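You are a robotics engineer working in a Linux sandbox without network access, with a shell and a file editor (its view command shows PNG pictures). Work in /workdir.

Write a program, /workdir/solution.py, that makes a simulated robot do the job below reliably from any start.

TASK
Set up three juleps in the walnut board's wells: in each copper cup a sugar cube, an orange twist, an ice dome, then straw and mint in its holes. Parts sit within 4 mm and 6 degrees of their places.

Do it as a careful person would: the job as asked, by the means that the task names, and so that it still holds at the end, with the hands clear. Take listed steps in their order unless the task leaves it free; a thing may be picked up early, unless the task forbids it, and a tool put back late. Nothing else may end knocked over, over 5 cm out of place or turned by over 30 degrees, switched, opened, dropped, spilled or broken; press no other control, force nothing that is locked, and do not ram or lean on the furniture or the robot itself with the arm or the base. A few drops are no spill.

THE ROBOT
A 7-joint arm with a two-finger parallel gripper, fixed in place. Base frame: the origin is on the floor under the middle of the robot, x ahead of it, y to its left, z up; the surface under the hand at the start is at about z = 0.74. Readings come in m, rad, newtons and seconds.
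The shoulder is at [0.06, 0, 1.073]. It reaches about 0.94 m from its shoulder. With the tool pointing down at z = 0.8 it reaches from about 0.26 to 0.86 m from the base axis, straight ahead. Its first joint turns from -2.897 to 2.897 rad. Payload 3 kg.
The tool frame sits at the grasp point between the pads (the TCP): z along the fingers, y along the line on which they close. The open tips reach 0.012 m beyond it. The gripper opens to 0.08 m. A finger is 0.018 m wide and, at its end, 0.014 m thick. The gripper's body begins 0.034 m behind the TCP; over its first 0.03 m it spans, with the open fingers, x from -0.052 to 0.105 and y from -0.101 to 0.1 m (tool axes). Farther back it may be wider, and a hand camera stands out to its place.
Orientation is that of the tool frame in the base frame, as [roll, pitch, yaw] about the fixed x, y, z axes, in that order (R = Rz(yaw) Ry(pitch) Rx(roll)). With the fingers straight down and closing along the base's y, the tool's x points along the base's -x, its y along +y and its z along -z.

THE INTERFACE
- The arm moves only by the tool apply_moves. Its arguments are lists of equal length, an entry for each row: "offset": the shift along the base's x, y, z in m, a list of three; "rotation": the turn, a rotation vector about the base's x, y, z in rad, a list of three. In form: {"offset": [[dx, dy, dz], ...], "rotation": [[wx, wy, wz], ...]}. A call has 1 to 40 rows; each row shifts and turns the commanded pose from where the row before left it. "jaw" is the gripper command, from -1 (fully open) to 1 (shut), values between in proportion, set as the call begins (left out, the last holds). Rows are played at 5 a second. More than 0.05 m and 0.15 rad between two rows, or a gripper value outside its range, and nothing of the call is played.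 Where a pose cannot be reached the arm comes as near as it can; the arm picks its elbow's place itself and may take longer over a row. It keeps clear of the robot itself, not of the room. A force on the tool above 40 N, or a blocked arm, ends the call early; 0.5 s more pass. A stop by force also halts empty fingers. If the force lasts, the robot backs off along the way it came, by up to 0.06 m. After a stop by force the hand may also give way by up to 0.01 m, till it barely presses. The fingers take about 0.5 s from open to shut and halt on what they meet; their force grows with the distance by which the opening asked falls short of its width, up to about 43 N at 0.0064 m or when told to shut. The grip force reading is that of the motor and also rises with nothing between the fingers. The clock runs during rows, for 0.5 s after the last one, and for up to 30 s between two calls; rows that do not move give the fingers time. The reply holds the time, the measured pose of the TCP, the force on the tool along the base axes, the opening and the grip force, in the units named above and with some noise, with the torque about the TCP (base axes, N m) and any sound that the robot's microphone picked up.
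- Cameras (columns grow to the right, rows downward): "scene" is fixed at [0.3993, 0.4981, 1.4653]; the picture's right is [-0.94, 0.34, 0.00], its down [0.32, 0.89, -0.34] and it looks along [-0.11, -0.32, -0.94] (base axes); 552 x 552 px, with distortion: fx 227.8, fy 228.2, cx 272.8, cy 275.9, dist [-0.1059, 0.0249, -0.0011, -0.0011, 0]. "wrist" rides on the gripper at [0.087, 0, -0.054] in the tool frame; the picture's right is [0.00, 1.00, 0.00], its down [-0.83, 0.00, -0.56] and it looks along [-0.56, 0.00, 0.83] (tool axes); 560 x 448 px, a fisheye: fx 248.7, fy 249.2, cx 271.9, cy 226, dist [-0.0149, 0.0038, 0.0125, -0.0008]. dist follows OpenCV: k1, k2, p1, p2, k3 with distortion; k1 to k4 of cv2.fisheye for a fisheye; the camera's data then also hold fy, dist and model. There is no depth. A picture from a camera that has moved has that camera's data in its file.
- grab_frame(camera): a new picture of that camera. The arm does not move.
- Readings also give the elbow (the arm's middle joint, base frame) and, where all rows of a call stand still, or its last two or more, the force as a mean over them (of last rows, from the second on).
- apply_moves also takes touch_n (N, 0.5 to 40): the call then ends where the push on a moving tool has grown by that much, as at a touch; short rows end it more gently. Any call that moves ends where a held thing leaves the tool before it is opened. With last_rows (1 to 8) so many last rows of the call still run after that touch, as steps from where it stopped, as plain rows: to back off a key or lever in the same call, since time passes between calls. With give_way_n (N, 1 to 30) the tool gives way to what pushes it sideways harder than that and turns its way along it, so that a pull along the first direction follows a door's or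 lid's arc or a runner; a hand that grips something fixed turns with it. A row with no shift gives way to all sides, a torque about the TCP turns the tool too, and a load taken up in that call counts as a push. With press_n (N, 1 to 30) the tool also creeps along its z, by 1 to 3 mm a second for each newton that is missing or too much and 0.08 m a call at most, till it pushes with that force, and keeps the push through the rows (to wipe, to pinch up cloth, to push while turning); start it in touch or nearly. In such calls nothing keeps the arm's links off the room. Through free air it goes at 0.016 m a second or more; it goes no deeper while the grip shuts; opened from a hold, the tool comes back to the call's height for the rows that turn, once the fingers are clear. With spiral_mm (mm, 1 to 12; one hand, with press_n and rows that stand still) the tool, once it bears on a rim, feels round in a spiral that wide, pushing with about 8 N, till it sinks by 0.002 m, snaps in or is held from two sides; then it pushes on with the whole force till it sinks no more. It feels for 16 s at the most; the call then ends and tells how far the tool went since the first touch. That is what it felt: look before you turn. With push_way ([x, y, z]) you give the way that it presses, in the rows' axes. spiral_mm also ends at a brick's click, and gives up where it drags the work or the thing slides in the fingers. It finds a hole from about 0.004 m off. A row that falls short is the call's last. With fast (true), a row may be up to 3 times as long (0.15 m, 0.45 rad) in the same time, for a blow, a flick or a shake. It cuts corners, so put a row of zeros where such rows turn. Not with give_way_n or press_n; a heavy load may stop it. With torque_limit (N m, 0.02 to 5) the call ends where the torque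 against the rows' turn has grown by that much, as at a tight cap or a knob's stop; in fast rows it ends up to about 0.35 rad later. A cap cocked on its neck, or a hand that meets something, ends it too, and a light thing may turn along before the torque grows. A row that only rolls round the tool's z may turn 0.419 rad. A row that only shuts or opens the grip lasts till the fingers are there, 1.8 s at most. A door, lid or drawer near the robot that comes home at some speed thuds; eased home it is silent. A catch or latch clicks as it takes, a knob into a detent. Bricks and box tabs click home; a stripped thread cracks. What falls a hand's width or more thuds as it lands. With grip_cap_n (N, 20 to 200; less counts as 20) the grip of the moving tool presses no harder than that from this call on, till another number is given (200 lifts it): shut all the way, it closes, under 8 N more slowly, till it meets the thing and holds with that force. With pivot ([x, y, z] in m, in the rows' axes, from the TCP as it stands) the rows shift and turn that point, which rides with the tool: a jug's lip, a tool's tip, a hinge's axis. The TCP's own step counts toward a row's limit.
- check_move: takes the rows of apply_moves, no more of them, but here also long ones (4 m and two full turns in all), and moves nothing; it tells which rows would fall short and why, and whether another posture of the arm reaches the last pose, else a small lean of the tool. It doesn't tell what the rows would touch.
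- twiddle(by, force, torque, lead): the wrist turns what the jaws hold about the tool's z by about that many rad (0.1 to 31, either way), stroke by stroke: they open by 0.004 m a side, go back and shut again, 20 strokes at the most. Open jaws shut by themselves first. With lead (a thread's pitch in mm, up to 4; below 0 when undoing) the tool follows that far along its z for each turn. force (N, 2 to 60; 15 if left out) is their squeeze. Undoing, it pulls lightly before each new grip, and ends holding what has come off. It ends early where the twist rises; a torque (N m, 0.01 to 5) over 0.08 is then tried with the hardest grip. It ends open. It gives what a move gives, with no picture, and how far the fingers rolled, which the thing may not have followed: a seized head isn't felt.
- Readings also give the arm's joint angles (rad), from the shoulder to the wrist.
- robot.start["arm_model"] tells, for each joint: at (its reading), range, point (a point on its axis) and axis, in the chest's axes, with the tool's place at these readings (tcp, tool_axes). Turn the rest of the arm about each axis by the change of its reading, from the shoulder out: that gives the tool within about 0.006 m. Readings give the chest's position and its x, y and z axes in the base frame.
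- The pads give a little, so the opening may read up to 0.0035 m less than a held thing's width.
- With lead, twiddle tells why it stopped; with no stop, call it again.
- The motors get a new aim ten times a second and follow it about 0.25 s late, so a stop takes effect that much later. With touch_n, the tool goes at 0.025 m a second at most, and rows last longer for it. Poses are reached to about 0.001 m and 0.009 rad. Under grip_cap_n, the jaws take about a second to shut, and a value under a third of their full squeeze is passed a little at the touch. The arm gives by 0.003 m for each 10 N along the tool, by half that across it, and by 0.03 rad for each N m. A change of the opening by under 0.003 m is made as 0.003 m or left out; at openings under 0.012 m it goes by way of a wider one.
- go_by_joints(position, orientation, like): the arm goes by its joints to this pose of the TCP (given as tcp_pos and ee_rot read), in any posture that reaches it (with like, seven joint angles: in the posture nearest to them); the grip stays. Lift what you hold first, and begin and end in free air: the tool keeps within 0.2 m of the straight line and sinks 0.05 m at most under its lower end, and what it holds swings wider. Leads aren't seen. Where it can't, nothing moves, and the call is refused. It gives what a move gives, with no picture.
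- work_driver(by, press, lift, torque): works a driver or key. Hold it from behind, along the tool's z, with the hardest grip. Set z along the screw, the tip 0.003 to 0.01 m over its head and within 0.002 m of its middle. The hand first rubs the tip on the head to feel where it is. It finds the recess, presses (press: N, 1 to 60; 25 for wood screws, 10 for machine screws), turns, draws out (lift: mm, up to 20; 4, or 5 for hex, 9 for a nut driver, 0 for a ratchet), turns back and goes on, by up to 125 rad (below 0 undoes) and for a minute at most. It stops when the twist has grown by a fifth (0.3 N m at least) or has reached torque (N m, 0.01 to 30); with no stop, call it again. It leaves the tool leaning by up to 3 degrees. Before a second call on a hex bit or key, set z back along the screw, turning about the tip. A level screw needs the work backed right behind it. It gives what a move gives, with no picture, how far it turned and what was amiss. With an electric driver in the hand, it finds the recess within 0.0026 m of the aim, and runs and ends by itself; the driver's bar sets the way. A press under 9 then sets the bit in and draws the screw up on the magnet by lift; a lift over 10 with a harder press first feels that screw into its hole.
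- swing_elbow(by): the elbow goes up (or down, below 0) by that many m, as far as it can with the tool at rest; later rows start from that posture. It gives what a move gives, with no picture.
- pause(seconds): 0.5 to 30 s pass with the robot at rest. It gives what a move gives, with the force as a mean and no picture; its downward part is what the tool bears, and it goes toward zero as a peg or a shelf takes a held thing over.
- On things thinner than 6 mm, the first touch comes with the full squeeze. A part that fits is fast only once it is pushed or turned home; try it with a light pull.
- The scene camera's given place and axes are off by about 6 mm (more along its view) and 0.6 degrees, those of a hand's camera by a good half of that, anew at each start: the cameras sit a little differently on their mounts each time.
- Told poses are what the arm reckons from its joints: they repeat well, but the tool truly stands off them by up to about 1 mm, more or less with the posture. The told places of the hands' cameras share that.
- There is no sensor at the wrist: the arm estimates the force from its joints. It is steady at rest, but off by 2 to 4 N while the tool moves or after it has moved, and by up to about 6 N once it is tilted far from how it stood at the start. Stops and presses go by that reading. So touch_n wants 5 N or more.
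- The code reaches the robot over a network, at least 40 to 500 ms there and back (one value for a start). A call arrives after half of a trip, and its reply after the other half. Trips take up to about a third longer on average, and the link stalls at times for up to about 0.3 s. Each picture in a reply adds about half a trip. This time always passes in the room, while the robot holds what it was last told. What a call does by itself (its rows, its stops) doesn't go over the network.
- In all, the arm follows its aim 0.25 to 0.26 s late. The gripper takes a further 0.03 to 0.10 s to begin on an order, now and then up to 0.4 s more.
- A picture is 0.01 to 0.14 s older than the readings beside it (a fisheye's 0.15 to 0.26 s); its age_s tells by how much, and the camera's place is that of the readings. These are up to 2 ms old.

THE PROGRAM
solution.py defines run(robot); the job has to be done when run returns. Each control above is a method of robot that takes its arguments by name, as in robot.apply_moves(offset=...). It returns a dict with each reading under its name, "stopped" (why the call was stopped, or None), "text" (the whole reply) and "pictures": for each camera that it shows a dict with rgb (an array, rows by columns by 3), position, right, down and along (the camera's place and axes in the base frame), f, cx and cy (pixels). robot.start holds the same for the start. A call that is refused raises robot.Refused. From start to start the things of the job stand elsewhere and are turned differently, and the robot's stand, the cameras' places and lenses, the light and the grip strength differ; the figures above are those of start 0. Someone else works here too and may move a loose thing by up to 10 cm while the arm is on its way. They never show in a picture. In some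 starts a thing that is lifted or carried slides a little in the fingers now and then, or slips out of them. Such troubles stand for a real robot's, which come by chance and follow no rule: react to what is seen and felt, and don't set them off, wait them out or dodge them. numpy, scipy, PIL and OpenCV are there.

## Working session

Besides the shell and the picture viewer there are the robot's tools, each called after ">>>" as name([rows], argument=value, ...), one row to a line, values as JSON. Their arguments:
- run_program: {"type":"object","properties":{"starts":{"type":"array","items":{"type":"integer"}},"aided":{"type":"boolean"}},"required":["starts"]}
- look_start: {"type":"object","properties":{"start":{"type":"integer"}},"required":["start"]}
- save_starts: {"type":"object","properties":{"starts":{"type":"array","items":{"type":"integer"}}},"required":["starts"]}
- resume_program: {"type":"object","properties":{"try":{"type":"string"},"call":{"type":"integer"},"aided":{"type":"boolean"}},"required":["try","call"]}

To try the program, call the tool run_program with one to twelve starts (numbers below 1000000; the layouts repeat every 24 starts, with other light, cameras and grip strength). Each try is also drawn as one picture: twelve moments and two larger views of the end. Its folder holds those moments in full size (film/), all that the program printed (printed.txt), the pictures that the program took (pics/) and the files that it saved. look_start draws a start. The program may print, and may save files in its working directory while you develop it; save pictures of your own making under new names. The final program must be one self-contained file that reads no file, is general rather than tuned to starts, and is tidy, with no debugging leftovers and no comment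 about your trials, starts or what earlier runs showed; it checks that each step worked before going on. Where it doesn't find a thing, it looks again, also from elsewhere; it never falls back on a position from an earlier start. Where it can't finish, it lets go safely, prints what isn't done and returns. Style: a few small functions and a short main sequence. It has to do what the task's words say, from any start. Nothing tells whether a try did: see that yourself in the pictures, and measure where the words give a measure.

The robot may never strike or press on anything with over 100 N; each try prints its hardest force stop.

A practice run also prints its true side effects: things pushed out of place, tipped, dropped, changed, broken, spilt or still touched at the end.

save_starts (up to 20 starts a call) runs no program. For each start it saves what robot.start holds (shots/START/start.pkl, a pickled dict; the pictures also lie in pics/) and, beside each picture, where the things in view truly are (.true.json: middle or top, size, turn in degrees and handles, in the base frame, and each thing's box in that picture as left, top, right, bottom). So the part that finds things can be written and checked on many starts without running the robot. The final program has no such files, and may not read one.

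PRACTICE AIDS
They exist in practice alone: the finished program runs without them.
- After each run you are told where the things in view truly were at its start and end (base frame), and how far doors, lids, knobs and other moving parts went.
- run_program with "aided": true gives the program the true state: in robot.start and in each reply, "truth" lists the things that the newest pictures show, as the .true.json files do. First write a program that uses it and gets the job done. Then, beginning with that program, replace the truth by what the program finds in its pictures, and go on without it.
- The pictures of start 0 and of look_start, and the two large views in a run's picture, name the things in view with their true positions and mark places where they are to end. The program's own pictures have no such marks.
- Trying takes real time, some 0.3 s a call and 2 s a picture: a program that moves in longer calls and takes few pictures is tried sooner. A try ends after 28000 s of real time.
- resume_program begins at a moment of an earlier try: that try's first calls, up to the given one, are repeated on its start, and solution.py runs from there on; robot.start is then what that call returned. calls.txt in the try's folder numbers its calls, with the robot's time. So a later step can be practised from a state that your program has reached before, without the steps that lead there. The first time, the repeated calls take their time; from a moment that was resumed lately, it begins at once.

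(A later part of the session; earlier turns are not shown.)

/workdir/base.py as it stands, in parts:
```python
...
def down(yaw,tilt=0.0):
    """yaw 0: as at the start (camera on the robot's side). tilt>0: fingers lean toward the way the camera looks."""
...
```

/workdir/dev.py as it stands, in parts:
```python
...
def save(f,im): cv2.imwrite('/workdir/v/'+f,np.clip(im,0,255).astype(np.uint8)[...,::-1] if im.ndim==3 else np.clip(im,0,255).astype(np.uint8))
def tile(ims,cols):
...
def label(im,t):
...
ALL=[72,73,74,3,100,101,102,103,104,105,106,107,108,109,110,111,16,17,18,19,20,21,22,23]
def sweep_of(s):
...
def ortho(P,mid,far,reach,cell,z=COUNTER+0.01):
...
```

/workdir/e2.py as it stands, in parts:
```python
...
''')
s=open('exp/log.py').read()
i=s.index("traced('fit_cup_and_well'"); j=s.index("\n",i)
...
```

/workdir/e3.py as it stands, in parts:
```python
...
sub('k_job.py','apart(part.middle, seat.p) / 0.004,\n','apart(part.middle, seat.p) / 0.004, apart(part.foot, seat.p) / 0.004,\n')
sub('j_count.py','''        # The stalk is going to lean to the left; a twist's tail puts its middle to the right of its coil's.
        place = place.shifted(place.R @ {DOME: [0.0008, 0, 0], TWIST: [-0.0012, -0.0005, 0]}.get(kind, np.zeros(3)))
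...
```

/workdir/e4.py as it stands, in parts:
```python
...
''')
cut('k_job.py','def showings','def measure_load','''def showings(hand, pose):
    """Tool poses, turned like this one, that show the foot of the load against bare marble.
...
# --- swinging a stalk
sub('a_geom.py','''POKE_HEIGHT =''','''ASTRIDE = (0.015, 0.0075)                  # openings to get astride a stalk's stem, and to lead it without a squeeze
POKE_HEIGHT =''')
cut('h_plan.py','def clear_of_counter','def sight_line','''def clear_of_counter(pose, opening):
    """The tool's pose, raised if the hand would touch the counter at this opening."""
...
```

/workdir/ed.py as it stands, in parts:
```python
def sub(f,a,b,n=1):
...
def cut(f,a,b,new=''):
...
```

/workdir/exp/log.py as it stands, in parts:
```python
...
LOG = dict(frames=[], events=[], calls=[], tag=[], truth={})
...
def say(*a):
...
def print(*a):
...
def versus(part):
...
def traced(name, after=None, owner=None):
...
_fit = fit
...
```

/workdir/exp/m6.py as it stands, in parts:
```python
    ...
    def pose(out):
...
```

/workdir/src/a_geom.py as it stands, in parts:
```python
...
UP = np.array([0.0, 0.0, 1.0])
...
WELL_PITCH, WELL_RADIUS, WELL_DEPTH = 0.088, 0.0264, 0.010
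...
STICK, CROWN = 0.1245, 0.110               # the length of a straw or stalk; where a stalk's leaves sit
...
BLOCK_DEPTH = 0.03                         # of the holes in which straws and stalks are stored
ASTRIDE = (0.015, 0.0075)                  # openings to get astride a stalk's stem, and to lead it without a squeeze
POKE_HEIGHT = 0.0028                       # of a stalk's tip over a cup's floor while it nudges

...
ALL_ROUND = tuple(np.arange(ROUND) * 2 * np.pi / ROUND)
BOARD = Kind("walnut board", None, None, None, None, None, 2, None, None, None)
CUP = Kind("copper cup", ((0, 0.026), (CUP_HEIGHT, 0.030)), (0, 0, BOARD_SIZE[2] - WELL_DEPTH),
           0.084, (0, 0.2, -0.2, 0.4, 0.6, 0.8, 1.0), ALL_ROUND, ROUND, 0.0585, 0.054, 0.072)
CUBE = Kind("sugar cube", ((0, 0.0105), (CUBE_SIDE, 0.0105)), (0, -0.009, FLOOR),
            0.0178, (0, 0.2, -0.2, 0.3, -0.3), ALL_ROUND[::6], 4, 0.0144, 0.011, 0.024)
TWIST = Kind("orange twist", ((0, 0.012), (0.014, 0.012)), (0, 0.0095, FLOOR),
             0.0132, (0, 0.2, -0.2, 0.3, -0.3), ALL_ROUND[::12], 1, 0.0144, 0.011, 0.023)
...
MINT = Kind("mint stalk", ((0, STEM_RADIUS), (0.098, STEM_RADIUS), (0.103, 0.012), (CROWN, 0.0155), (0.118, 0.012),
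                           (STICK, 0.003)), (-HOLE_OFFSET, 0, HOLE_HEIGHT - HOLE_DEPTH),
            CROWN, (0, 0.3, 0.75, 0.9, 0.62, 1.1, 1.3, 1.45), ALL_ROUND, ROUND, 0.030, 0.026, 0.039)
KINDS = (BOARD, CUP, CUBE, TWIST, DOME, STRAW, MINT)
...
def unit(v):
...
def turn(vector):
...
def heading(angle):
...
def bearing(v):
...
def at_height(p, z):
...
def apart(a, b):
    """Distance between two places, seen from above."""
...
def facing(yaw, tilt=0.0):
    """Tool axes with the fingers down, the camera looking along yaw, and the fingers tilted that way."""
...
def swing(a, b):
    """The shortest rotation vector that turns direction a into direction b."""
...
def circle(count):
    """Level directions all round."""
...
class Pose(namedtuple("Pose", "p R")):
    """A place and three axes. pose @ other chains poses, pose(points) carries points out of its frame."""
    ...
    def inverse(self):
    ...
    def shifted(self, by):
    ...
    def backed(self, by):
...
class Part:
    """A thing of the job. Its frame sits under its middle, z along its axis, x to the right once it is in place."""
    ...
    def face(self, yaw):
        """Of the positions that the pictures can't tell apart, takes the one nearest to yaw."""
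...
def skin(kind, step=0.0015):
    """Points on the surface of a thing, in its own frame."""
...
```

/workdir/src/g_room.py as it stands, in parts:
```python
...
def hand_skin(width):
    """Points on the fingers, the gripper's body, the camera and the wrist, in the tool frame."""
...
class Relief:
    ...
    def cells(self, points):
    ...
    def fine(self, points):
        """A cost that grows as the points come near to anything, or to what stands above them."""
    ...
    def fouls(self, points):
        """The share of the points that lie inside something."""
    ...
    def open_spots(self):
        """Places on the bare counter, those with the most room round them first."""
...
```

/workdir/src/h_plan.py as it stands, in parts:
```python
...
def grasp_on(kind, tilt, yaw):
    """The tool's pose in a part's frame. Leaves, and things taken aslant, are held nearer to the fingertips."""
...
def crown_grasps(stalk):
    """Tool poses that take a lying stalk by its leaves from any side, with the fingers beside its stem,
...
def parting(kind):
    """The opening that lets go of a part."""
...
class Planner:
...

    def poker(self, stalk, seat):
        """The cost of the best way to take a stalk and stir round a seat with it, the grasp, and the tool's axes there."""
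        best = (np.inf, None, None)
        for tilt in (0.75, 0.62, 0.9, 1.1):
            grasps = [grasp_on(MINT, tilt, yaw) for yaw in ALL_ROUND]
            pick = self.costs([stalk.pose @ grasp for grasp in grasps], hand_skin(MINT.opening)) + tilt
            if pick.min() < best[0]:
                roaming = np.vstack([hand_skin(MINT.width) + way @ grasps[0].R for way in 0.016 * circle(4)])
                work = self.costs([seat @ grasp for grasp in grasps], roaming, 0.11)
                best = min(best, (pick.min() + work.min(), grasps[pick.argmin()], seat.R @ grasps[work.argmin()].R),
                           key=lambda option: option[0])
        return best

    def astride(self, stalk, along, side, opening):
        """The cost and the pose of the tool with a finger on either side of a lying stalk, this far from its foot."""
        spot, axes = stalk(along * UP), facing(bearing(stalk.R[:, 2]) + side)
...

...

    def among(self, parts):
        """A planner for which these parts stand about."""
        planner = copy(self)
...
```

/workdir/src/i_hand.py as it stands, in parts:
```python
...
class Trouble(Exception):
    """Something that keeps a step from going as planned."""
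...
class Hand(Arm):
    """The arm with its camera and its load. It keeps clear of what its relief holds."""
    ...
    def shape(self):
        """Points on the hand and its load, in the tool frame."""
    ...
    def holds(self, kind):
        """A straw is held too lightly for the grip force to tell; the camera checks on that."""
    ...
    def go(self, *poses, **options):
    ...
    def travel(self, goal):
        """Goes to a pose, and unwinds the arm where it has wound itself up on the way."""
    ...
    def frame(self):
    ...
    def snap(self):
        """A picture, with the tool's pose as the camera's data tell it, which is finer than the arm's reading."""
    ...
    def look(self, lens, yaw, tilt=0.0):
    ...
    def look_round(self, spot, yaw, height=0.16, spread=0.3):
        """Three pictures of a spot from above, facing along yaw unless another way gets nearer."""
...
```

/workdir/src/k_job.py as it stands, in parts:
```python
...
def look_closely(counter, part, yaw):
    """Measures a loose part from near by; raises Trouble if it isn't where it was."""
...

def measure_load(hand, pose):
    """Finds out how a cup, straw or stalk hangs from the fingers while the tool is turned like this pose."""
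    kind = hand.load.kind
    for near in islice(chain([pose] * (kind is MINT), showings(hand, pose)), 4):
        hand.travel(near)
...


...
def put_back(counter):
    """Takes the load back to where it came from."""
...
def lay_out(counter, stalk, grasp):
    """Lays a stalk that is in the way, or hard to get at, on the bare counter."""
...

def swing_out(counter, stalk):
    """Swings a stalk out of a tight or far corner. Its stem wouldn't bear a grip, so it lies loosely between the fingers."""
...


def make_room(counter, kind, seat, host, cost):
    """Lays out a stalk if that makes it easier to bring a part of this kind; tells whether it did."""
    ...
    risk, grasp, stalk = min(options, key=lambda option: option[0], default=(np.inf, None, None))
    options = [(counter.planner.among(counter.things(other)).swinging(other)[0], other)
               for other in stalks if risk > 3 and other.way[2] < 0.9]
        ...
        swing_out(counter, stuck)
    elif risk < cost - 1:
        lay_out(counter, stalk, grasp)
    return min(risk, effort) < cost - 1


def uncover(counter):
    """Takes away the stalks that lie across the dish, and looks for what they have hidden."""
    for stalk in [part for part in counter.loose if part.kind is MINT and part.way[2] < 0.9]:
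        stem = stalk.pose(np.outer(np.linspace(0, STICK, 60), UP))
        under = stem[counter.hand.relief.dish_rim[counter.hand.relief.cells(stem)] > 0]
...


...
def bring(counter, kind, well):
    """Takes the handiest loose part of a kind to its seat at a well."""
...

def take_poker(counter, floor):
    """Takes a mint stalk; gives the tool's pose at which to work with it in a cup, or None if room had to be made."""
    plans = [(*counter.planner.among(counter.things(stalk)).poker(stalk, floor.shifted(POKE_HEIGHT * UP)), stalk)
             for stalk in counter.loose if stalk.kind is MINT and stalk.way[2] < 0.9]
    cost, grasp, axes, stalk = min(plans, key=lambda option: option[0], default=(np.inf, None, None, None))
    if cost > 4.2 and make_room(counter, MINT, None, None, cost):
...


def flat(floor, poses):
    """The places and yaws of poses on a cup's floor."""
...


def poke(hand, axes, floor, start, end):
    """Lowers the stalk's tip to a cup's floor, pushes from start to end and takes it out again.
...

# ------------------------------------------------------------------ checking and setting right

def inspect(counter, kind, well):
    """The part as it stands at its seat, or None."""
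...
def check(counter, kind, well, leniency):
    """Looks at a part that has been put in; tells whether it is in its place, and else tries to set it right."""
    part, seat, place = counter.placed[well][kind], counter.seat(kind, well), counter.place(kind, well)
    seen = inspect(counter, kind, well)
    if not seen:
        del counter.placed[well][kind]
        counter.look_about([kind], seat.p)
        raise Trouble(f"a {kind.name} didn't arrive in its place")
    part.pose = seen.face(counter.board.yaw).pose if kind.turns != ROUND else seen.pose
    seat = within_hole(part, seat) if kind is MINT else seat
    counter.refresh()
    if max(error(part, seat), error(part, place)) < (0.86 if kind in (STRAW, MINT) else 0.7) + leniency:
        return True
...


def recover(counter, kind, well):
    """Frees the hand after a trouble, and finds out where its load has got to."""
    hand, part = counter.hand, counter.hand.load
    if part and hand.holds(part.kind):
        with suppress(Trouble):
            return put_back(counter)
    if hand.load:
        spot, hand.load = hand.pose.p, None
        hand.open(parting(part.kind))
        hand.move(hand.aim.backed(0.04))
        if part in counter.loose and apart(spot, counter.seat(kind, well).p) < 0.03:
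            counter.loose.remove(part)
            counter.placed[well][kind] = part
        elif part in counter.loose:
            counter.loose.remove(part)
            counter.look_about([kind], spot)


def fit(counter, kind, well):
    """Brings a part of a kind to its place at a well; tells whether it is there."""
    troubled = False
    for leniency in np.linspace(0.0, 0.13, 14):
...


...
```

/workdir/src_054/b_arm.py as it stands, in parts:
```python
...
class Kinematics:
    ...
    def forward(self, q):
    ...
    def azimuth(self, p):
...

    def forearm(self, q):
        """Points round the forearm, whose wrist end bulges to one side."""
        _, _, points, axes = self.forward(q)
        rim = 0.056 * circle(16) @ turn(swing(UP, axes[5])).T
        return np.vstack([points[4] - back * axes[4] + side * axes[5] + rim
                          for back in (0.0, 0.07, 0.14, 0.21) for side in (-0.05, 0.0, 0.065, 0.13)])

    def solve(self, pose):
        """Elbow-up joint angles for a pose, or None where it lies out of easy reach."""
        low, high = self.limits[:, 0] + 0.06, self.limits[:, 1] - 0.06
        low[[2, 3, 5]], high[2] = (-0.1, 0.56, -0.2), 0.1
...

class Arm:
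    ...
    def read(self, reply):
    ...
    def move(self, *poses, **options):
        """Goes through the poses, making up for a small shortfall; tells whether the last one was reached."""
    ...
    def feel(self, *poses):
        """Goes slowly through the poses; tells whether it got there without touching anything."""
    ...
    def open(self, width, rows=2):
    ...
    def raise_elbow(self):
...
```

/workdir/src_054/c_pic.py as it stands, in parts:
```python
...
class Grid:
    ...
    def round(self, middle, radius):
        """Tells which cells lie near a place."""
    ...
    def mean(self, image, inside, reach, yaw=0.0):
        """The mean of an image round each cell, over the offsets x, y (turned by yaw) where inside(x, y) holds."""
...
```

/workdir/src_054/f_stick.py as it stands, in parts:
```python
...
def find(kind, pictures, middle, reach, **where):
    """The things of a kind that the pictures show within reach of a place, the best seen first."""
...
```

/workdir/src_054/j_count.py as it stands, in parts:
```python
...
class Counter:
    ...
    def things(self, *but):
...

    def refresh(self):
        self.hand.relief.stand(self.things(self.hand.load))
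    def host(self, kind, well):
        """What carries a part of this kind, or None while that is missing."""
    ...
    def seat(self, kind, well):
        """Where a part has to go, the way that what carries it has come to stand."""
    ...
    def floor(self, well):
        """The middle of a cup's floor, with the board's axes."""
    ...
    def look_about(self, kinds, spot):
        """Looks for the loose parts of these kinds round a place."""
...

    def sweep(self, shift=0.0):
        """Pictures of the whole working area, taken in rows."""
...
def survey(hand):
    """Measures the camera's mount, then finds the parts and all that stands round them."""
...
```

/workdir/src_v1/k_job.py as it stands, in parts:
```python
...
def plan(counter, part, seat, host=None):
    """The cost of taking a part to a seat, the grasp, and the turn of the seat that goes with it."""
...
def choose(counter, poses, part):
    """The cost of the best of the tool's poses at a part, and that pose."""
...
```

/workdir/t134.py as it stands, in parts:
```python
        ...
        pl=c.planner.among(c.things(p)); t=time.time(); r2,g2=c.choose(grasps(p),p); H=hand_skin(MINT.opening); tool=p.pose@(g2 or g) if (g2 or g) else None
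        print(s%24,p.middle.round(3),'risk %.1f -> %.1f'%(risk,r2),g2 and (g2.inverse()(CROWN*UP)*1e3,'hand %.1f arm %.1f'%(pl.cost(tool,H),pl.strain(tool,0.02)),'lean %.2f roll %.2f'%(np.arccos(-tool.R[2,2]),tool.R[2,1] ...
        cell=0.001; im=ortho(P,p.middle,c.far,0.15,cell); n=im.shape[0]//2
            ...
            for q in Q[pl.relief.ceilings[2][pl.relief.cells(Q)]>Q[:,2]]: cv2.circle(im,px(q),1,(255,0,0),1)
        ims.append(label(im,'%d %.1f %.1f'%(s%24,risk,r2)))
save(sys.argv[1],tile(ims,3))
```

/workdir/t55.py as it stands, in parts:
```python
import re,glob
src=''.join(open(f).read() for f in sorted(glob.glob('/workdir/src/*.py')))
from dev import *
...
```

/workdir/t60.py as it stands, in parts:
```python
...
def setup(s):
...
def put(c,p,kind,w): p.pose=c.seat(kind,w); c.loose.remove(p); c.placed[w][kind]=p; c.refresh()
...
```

```bash
cd /workdir && cat > e5.py <<'E'
from ed import *
sub('a_geom.py','''ASTRIDE = (0.015, 0.0075)                  # openings to get astride a stalk's stem, and to lead it without a squeeze
''','')
cut('b_arm.py','    def forearm','    def solve','''    def forearm(self, q):
        """Points round the forearm, which bends to one side between its two ends."""
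        _, _, points, axes = self.forward(q)
        rim = circle(16) @ turn(swing(UP, axes[5])).T
        sections = ((0.0, -0.045, 0.13, 0.054), (0.04, 0.05, 0.125, 0.044), (0.08, 0.04, 0.115, 0.042),
                    (0.12, 0.0, 0.1, 0.046), (0.16, -0.05, 0.085, 0.055), (0.21, -0.055, 0.06, 0.055))
        return np.vstack([points[4] - back * axes[4] + side * axes[5] + radius * rim
                          for back, first, last, radius in sections for side in np.arange(first, last + 0.006, 0.012)])

''')
cut('h_plan.py','    def astride','    def among','''    def raking(self, stalk):
        """The way for a thin tip that takes a lying stalk to where its leaves are easiest to grip. The tip pushes
        it backward by its head, or rolls it round its foot by its neck."""
        start = Pose(at_height(stalk.foot, 0.0), turn(bearing(stalk.way) * UP))
        body, (head, neck) = (start.inverse() @ stalk.pose)(skin(MINT, 0.003)), start.inverse()(stalk.pose(np.outer([STICK, 0.085], UP)))
        grips = [(start.inverse() @ pose, cost) for pose, cost in crown_grasps(stalk) if cost < 0.8][::7]
        fouled, best = self.relief.fouls(start(body)), (np.inf, [])
        for back, angle in product((0.0, 0.04, 0.08), (0.0, 0.35, -0.35, 0.7, -0.7, 1.1, -1.1)):
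            frames = [start @ Pose(-share * back * heading(share * angle / 2), turn(share * angle * UP))
                      for share in np.linspace(0, 1, 7)]
            touch, gap = (head - 0.01 * UP, [0.0045, 0, 0]) if back else (neck - 0.006 * UP, [0, -0.008 * np.sign(angle), 0])
            way = [start(touch + gap)] + [frame(touch) for frame in frames]
            cost = (0.5 * self.relief.fine(np.array(way)) + 0.3 * abs(angle) * (back > 0)
                    + 10 * (max(self.relief.fouls(frame(body)) for frame in frames) - fouled))
            if (back or angle) and cost < best[0]:
                grip = self.best([(frames[-1] @ pose, own) for pose, own in grips], MINT.opening)[0]
                best = min(best, (cost + min(grip, self.LIMIT) + 10 * apart(way[-1], self.joints.shoulder), way),
                           key=lambda option: option[0]) if False else min(
                    best, (cost + min(grip, self.LIMIT), way), key=lambda option: option[0])
        return best

''')
sub('h_plan.py','''                best = min(best, (cost + min(grip, self.LIMIT) + 10 * apart(way[-1], self.joints.shoulder), way),
                           key=lambda option: option[0]) if False else min(
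                    best, (cost + min(grip, self.LIMIT), way), key=lambda option: option[0])
''','''                best = min(best, (cost + min(grip, self.LIMIT), way), key=lambda option: option[0])
''')
cut('k_job.py','def swing_out','def make_room')
cut('k_job.py','''    options = [(counter.planner.among(counter.things(other)).swinging''','def uncover','''    if risk < cost - 1:
        lay_out(counter, stalk, grasp)
    return risk < cost - 1


''')
E
python3 e5.py && cat > t139.py <<'E'
from dev import *
from t60 import setup,put
ims=[]
for s in ALL[int(sys.argv[1])::2]:
    c=setup(s); P=None
    for kind in KINDS[1:-1]:
        for w in (2,1,0):
            L=[p for p in c.loose if p.kind is kind]
            if L: put(c,min(L,key=lambda p:c.plan(p,c.seat(kind,w),c.host(kind,w))[0]),kind,w)
    S=[p for p in c.loose if p.kind is MINT and p.way[2]<0.9]
    for p in S:
        risk,g=c.choose(crown_grasps(p),p)
        if risk<3: continue
        t=time.time(); cost,way=c.planner.among(c.things(p)).raking(p); t=time.time()-t
        pk=[c.planner.among(c.things(q)).poker(q,Pose(way[0],np.eye(3))) for q in S if q is not p]
        free=Part(MINT,at_height(c.planner.relief.open_spots()[0],0.743)-0.06*heading(c.far),c.far,unit(heading(c.far)+0.12*UP))
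        f=c.planner.poker(free,Pose(way[0],np.eye(3)))
        print(s%24,p.middle.round(2),'risk %.1f'%risk,g and g.inverse()(CROWN*UP)*1e3,'rake %.1f t %.0f'%(cost,t),'pokers',['%.1f'%x[0] for x in pk],'free %.1f'%f[0],f[2] is not None and f[2][:,2],flush=True)
        P=P or sweep_of(s); cell=0.001; im=ortho(P,p.middle,c.far,0.15,cell); n=im.shape[0]//2
        def px(q): d=(q-p.middle)/cell; return (int(n+d@heading(c.far-np.pi/2)),int(n-d@heading(c.far)))
        im=np.ascontiguousarray(np.clip(im,0,255).astype(np.uint8))
        for a,b in zip(way,way[1:]): cv2.line(im,px(a),px(b),(255,0,0),2)
        cv2.circle(im,px(way[0]),3,(255,255,0),-1)
        ims.append(label(im,'%d %.1f %.1f'%(s%24,risk,cost)))
save('r%s.png'%sys.argv[1],tile(ims,4))
E
(python3 t139.py 0 > o0.txt 2>&1 &  python3 t139.py 1 > o1.txt 2>&1; wait); cat o0.txt o1.txt | sort -n; python3 -c "
import cv2,numpy as np
a,b=cv2.imread('v/r0.png'),cv2.imread('v/r1.png'); cv2.imwrite('v/a.png',np.vstack([a,b]))"
```

```text
0 [0.75 0.5  0.75] risk 3.4 [ 5.  -0.   6.5] rake 6.8 t 2 pokers ['0.9', 'inf'] free 4.0 [ 0.    0.78 -0.62]
1 [0.59 0.6  0.75] risk 5.0 [-0. -0. 14.] rake 2.4 t 2 pokers ['1.1', 'inf'] free 1.5 [ 0.18  0.66 -0.73]
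2 [0.58 0.64 0.75] risk 9.2 [ 8.5  0.  14. ] rake 1.7 t 2 pokers ['11.6', 'inf'] free inf False
3 [0.68 0.58 0.75] risk 4.0 [ 0.  0. 10.] rake 2.5 t 3 pokers ['1.1', '1.1'] free 2.2 [-0.23  0.86 -0.45]
5 [0.76 0.01 0.75] risk 3.6 [ 8.5 -0.   1. ] rake 0.3 t 2 pokers ['0.9', 'inf'] free 1.5 [ 0.59  0.34 -0.73]
5 [0.78 0.16 0.75] risk 3.7 [-0.  0. 10.] rake 0.9 t 1 pokers ['1.2', 'inf'] free 1.3 [ 0.68  0.39 -0.62]
11 [0.6  0.62 0.75] risk inf None rake 3.0 t 6 pokers ['inf', '0.9'] free 1.6 [ 0.18  0.66 -0.73]
11 [0.65 0.44 0.75] risk 3.6 [-8.5  0.   1. ] rake 1.2 t 1 pokers ['0.9', 'inf'] free 1.4 [ 0.2   0.76 -0.62]
12 [0.62 0.56 0.75] risk 4.9 [-0. -0. 14.] rake 1.1 t 2 pokers ['inf', '3.0'] free 1.2 [ 0.18  0.66 -0.73]
16 [0.79 0.22 0.76] risk 5.3 [-5.  -0.   6.5] rake 3.5 t 1 pokers ['inf', 'inf'] free 1.3 [ 0.48  0.48 -0.73]
17 [ 0.66 -0.16  0.75] risk 5.7 [8.5 0.  1. ] rake 1.7 t 1 pokers ['0.9', 'inf'] free 1.4 [ 0.78  0.   -0.62]
18 [0.78 0.04 0.75] risk 6.1 [-0. -0. 14.] rake 0.9 t 2 pokers ['inf', '0.9'] free 1.4 [ 0.68  0.39 -0.62]
21 [0.57 0.48 0.75] risk 5.1 [ 0.  0. 14.] rake 0.8 t 1 pokers ['inf', '1.9'] free 1.7 [ 0.2   0.76 -0.62]
```

View /workdir/v/a.png

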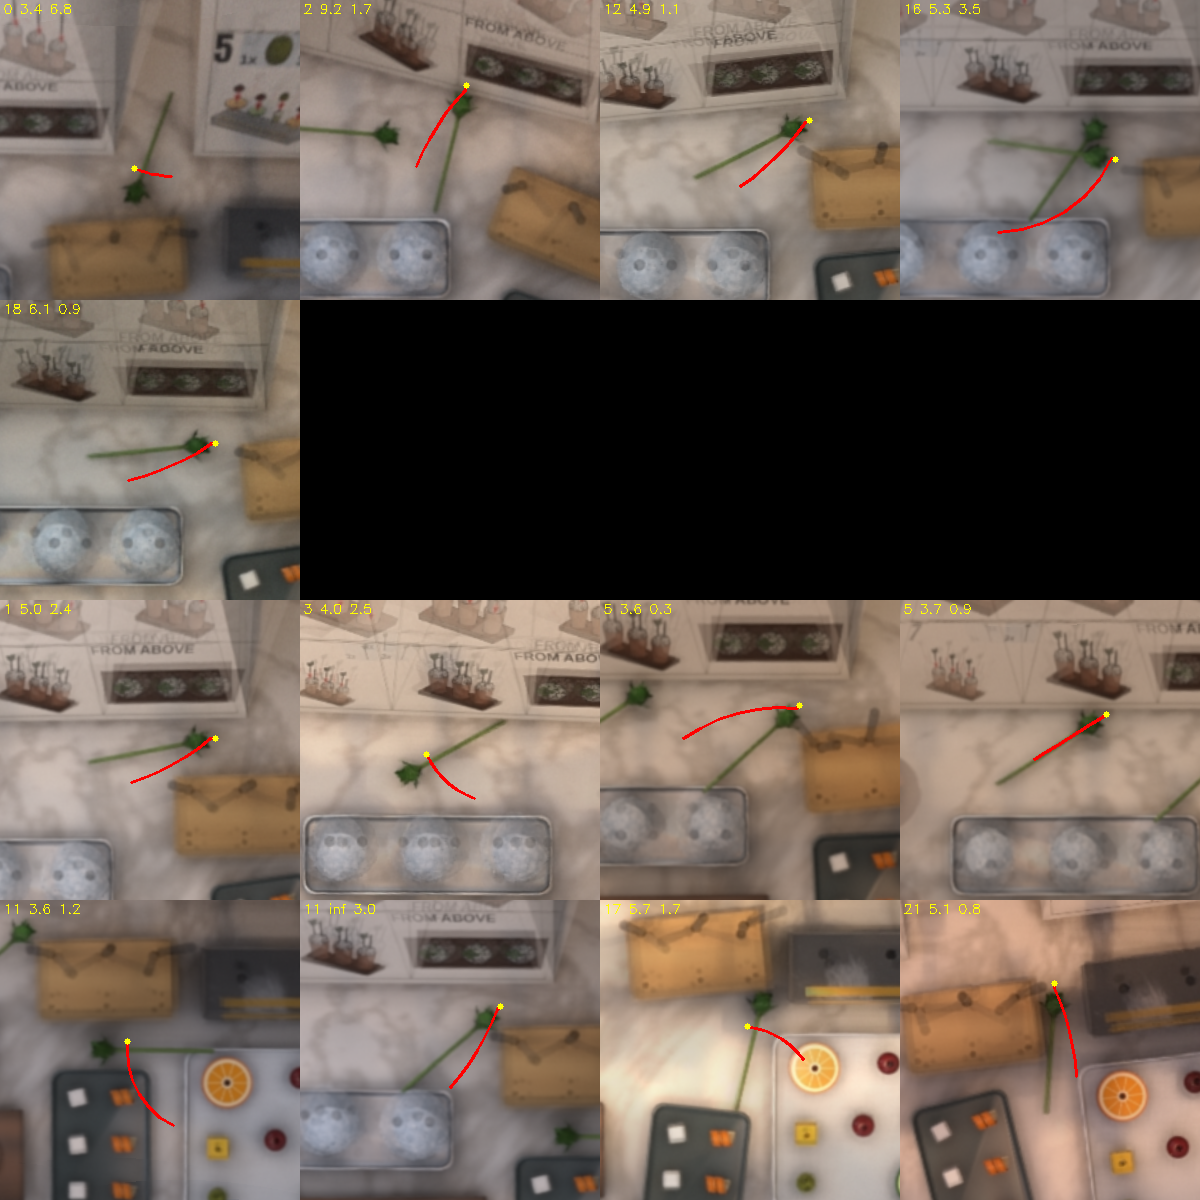

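```bash
cd /workdir && cat > e6.py <<'E'
from ed import *
cut('h_plan.py','    def poker(','    def among','''    def stirring(self, seat, tilt):
        """The least cost of stirring round a seat with a stalk that is held at this tilt, and the tool's axes for it."""
        grasps = [grasp_on(MINT, tilt, yaw) for yaw in ALL_ROUND]
        roaming = np.vstack([hand_skin(MINT.width) + way @ grasps[0].R for way in 0.016 * circle(4)])
        costs = self.costs([seat @ grasp for grasp in grasps], roaming, 0.11)
        return costs.min(), seat.R @ grasps[costs.argmin()].R

    def poker(self, stalk, seat):
        """The cost of the best way to take a stalk and stir round a seat with it, the grasp, and the tool's axes there."""
        best = (np.inf, None, None)
        for tilt in (0.75, 0.62, 0.9, 1.1):
            grasps = [grasp_on(MINT, tilt, yaw) for yaw in ALL_ROUND]
            pick = self.costs([stalk.pose @ grasp for grasp in grasps], hand_skin(MINT.opening)) + tilt
            if pick.min() < best[0]:
                work, axes = self.stirring(seat, tilt)
                best = min(best, (pick.min() + work, grasps[pick.argmin()], axes), key=lambda option: option[0])
        return best

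    def raking(self, stalk):
        """The cost and the way of a thin tip that takes a lying stalk to where its leaves are easy to grip.
        The tip pushes it backward by its head, or rolls it round its foot by its neck."""
        start = Pose(at_height(stalk.foot, 0.0), turn(bearing(stalk.way) * UP))
        lying, bends = start.inverse() @ stalk.pose, np.array([0.35, 0.7, 1.1])
        body, head, neck = lying(skin(MINT, 0.003)), lying(STICK * UP) - 0.01 * UP, lying(0.085 * UP) - 0.006 * UP
        grips = [(start.inverse() @ pose, cost) for pose, cost in crown_grasps(stalk) if cost < 0.8][::7]
        fouled, best = self.relief.fouls(start(body)), (np.inf, [])
        for touch, gap, moves in ((head, [0.0045, 0, 0], product((0.04, 0.08), (0, *bends[:2], *-bends[:2]))),
                                  (neck, [0, -0.008, 0], product([0], bends)), (neck, [0, 0.008, 0], product([0], -bends))):
            work = self.stirring(Pose(start(touch + gap), np.eye(3)), 0.75)[0]
            for back, angle in moves:
                frames = [start @ Pose(-share * back * heading(share * angle / 2), turn(share * angle * UP))
                          for share in np.linspace(0, 1, 7)]
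                way = [start(touch + gap)] + [frame(touch) for frame in frames]
                cost = (0.5 * (work + self.relief.fine(np.array(way))) + 10 * back * abs(angle)
                        + 10 * (max(self.relief.fouls(frame(body)) for frame in frames) - fouled)
                        + 3 * np.mean(~self.relief.counter[self.relief.cells(frames[-1](body))]))
                if cost < best[0]:
                    grip = self.best([(frames[-1] @ pose, own) for pose, own in grips], MINT.opening)[0]
                    best = min(best, (cost + min(grip, self.LIMIT), way), key=lambda option: option[0])
        return best

''')
sub('k_job.py','''def take_poker(counter, floor):
    """Takes a mint stalk; gives the tool's pose at which to work with it in a cup, or None if room had to be made."""
    plans = [(*counter.planner.among(counter.things(stalk)).poker(stalk, floor.shifted(POKE_HEIGHT * UP)), stalk)
             for stalk in counter.loose if stalk.kind is MINT and stalk.way[2] < 0.9]
''','''def take_poker(counter, floor):
    """Takes a mint stalk; gives a pose of the tool from which to work with it on a floor, or None if room had to be made."""
    plans = [(*counter.planner.among(counter.things(stalk)).poker(stalk, floor.shifted(POKE_HEIGHT * UP)), stalk)
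             for stalk in counter.lying_stalks()]
''')
sub('k_job.py','''    for stalk in [part for part in counter.loose if part.kind is MINT and part.way[2] < 0.9]:
        stem''','''    for stalk in counter.lying_stalks():
        stem''')
sub('j_count.py','''    def refresh(self):''','''    def lying_stalks(self):
        return [part for part in self.loose if part.kind is MINT and part.way[2] < 0.9]

    def refresh(self):''')
sub('k_job.py','''        measure_load(hand, pose)
        last = state, *poke(hand, turn(swing(pose.R @ hand.held.R[:, 2], UP)) @ pose.R, floor, *stroke)
    put_back(counter)
''','''        last = state, *poke(hand, plumb(hand, pose), floor, *stroke)
    put_back(counter)


def rake(counter, stalk):
    """Pushes a stalk out of a tight or far corner with the tip of another."""
    hand = counter.hand
    look_closely(counter, stalk, hand.joints.azimuth(stalk.middle))
    way = counter.planner.among(counter.things(stalk)).raking(stalk)[1]
    pose = way and take_poker(counter, Pose(way[0], np.eye(3)))
    if pose:
        axes = plumb(hand, pose)
        first, *rest = (Pose(tip - axes @ hand.held.p, axes) for tip in way)
        hand.travel(first.shifted(0.05 * UP))
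        hand.raise_elbow()
        if hand.feel(first):
            hand.feel(*rest)
        hand.go(hand.aim.shifted(0.05 * UP), stride=0.02)
        put_back(counter)
        counter.look_about([MINT], stalk.middle)


def free_corners(counter, bearable):
    """Rakes out the stalk that is hardest to grip, while another is at hand; tells whether there was one."""
    stalks = counter.lying_stalks()
    risks = [(counter.choose(crown_grasps(stalk), stalk)[0], stalk) for stalk in stalks if len(stalks) > 1]
    risk, stalk = max(risks, key=lambda option: option[0], default=(0.0, None))
    if risk < bearable or counter.planner.among(counter.things(stalk)).raking(stalk)[0] > risk - 1.5:
        return False
    rake(counter, stalk)
    return True
''')
sub('k_job.py','''def flat(floor, poses):''','''def plumb(hand, pose):
    """The tool's axes, nearest to those of this pose, at which the stalk in hand points straight down."""
    measure_load(hand, pose)
    return turn(swing(pose.R @ hand.held.R[:, 2], UP)) @ pose.R


def flat(floor, poses):''')
cut('k_job.py','def fit(counter','', '''def advance(counter, kind, well, leniency):
    """Takes the next step to get a part of a kind into its place at a well; tells whether it is there."""
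    if kind in counter.placed[well]:
        return (check_contents if kind in (CUBE, TWIST) else check)(counter, kind, well, leniency)
    if not (kind is MINT and leniency < 0.06 and free_corners(counter, 4.5)):
        bring(counter, kind, well)
    return False


def fit(counter, kind, well, least=0.0):
    """Works at a part until it is in its place, asking a little less of it each time; tells whether it got there."""
    troubled = False
    for leniency in np.linspace(least, 0.13, 14):
        try:
            if troubled:
                troubled = False
                recover(counter, kind, well)
            if advance(counter, kind, well, leniency):
                return True
        except Trouble as trouble:
            print(f"trouble: {trouble}")
            troubled = True
            if isinstance(trouble, Missing):
                break
    with suppress(Trouble):
        recover(counter, kind, well)
    return False


def set_up(counter):
    """Builds the juleps layer by layer; gives what is left undone. A part that failed gets a second go,
    and the stalks, which a touch can shift, a second look."""
    undone = []
    for kind in KINDS[1:]:
        wells = [well for well in (2, 1, 0) if counter.host(kind, well)]
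        again = [well for well in wells if not fit(counter, kind, well) or kind is MINT]
        failed = [well for well in again if not fit(counter, kind, well, 0.1)]
        undone += [f"the {kind.name} of julep {well + 1}" for well in range(3) if well in failed or well not in wells]
    return undone


def run(robot):
    hand = Hand(robot)
    try:
        counter = survey(hand)
    except Trouble as trouble:
        print(f"not done: all three juleps, since {trouble}")
        return
    for missing in set_up(counter):
        print(f"not done: {missing}")
    with suppress(Trouble):
        hand.travel(Pose(at_height(counter.board.foot, 1.1), facing(counter.far)))
        hand.snap()
''')
sub('j_count.py','''    def sweep(self''','''    def follow_board(self):
        """Measures the board anew. If it has been shifted, so has all that stands on it."""
        self.hand.open(0.06)
        pictures = [picture for side in (-1, 1) for picture in
                    self.hand.look_round(self.board.pose([0.05 * side, 0, 0]), self.far + 0.7 * side, 0.26)]
        for board in find(BOARD, pictures, self.board.foot, 0.12):
            shift = board.face(self.board.yaw).pose @ self.board.pose.inverse()
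            if max(apart(shift(end), end) for end in self.board.pose(np.outer([-1, 1], [WELL_PITCH, 0, 0]))) > 0.001:
                for part in self.things(*self.loose):
                    part.pose = shift @ part.pose
        self.refresh()

    def sweep(self''')
sub('k_job.py','''    part, seat, place = counter.placed[well][kind], counter.seat(kind, well), counter.place(kind, well)
    seen = inspect(counter, kind, well)
    if not seen:
        del counter.placed[well][kind]
        counter.look_about([kind], seat.p)
        raise Trouble(f"a {kind.name} didn't arrive in its place")
''','''    seen = inspect(counter, kind, well)
    if kind is CUP and not (seen and apart(seen.foot, counter.place(CUP, well).p) < 0.0017):
        counter.follow_board()
    part, seat, place = counter.placed[well][kind], counter.seat(kind, well), counter.place(kind, well)
    if not seen:
        del counter.placed[well][kind]
        counter.look_about([kind], seat.p)
        raise Trouble(f"a {kind.name} didn't arrive in its place")
''')
cut('k_job.py','def recover','def advance','''def recover(counter, kind, well):
    """Frees the hand after a trouble, and finds out where things have got to."""
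    hand, part = counter.hand, counter.hand.load
    if part and hand.holds(part.kind):
        with suppress(Trouble):
            put_back(counter)
    if hand.load:
        spot, hand.load = hand.pose.p, None
        hand.open(parting(part.kind))
        hand.move(hand.aim.backed(0.04))
        if part in counter.loose:
            counter.loose.remove(part)
            if part.kind is kind and apart(spot, counter.seat(kind, well).p) < 0.03:
                counter.placed[well][kind] = part
            else:
                counter.look_about([part.kind], spot)
    if part and part.kind is CUP:
        counter.follow_board()


''')
import re,glob
for f in glob.glob('/workdir/src/*.py'):
    s=open(f).read(); t=re.sub(r'\ba \{((?:self\.load\.|hand\.load\.|part\.)?kind\.name)\}',r'the {\1}',s)
    if t!=s: open(f,'w').write(t)
sub('exp/log.py','''def fit(counter, kind, well):
    LOG['step'] = (kind.name, well); say('FIT', kind.name, well); return _fit(counter, kind, well)''','''def fit(counter, kind, well, least=0.0):
    LOG['step'] = (kind.name, well); say('FIT', 'again' if least else '', kind.name, well); return _fit(counter, kind, well, least)''')
open('exp/log.py','a').write('''traced('rake', lambda r, c, stalk: say('   RAKED', stalk.middle * 1e3))
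traced('raking', lambda r, pl, stalk: say('   raking', stalk.middle * 1e3, '%.1f' % r[0], r[1] and (r[1][-1] - r[1][0]) * 1e3), Planner)
traced('follow_board', lambda r, c: say('   board', versus(c.board)), Counter)
''')
E
python3 e6.py && (python3 t139.py 0 > o0.txt 2>&1 &  python3 t139.py 1 > o1.txt 2>&1; wait); cat o0.txt o1.txt | sort -n; python3 -c "
import cv2,numpy as np
a,b=cv2.imread('v/r0.png'),cv2.imread('v/r1.png'); cv2.imwrite('v/a.png',cv2.resize(np.vstack([a,b]),None,fx=0.7,fy=0.7))"
```

```text
0 [0.75 0.5  0.75] risk 3.4 [ 5.  -0.   6.5] rake 8.0 t 2 pokers ['0.9', 'inf'] free 4.0 [ 0.    0.78 -0.62]
1 [0.59 0.6  0.75] risk 5.0 [-0. -0. 14.] rake 2.6 t 1 pokers ['1.1', 'inf'] free 1.5 [ 0.18  0.66 -0.73]
2 [0.58 0.64 0.75] risk 9.2 [ 8.5  0.  14. ] rake 2.7 t 2 pokers ['11.6', 'inf'] free inf False
3 [0.68 0.58 0.75] risk 4.0 [ 0.  0. 10.] rake 2.7 t 4 pokers ['1.1', '1.1'] free 2.2 [-0.23  0.86 -0.45]
5 [0.76 0.01 0.75] risk 3.6 [ 8.5 -0.   1. ] rake 0.7 t 1 pokers ['0.9', 'inf'] free 1.5 [ 0.59  0.34 -0.73]
5 [0.78 0.16 0.75] risk 3.7 [-0.  0. 10.] rake 1.1 t 2 pokers ['0.9', 'inf'] free 1.3 [ 0.55  0.55 -0.62]
11 [0.6  0.62 0.75] risk inf None rake 3.2 t 4 pokers ['inf', '0.9'] free 1.6 [ 0.18  0.66 -0.73]
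11 [0.65 0.44 0.75] risk 3.6 [-8.5  0.   1. ] rake 1.5 t 1 pokers ['0.9', 'inf'] free 1.4 [ 0.2   0.76 -0.62]
12 [0.62 0.56 0.75] risk 4.9 [-0. -0. 14.] rake 1.3 t 2 pokers ['inf', '3.0'] free 1.2 [ 0.18  0.66 -0.73]
16 [0.79 0.22 0.76] risk 5.3 [-5.  -0.   6.5] rake 4.5 t 1 pokers ['inf', 'inf'] free 1.3 [ 0.48  0.48 -0.73]
17 [ 0.66 -0.16  0.75] risk 5.7 [8.5 0.  1. ] rake 3.3 t 2 pokers ['0.9', 'inf'] free 1.4 [ 0.78  0.   -0.62]
18 [0.78 0.04 0.75] risk 6.1 [-0. -0. 14.] rake 1.1 t 1 pokers ['inf', '0.9'] free 1.4 [ 0.68  0.39 -0.62]
21 [0.57 0.48 0.75] risk 5.1 [ 0.  0. 14.] rake 1.2 t 1 pokers ['inf', '1.9'] free 1.7 [ 0.2   0.76 -0.62]
```

View /workdir/v/a.png

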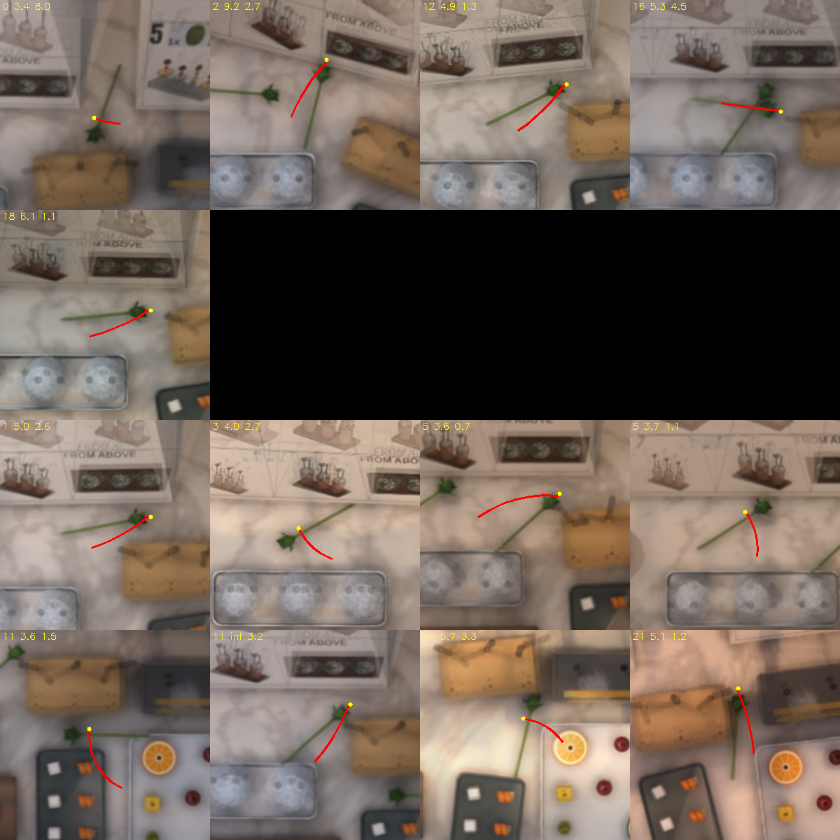

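```bash
cd /workdir && cat > e7.py <<'E'
from ed import *
sub('h_plan.py','+ 3 * np.mean(~self','+ 5 * np.mean(~self')
cut('k_job.py','def free_corners','# ------------------------------------------------------------------ checking','''def free_corners(counter):
    """Sees to the stalk that is hardest to grip while another is at hand to rake it out; tells whether there was need."""
    stalks = counter.lying_stalks()
    risks = [(*counter.choose(crown_grasps(stalk), stalk), stalk) for stalk in stalks if len(stalks) > 1]
    risk, grasp, stalk = max(risks, key=lambda option: option[0], default=(0.0, None, None))
    if risk > 4.2 and counter.planner.among(counter.things(stalk)).raking(stalk)[0] < risk - 1.5:
        rake(counter, stalk)
    elif risk > 3 and grasp:
        lay_out(counter, stalk, grasp)
    else:
        return False
    return True


''')
sub('k_job.py','free_corners(counter, 4.5)','free_corners(counter)')
E
python3 e7.py; cat > exp/r1.py <<'E'

def _run(robot):
    hand = Hand(robot); counter = survey(hand)
    fit(counter, CUP, 2)
    counter.follow_board()
    for _ in range(3):
        try:
            S = counter.lying_stalks()
            say('stalks', [(s.pose(CROWN * UP) * 1e3).round() for s in S], [round(bearing(s.way), 2) for s in S])
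            if len(LOG['calls']) > 260: break
            stalk = max(S, key=lambda s: counter.choose(crown_grasps(s), s)[0])
            rake(counter, stalk)
        except Trouble as t:
            print(t); recover(counter, MINT, 2)
    S = counter.lying_stalks(); say('stalks', [(s.pose(CROWN * UP) * 1e3).round() for s in S], [round(bearing(s.way), 2) for s in S])
E
./mk.sh exp/log.py exp/r1.py && python3 -c "import solution" && rm -f log.txt
```

```text
(no output)
```

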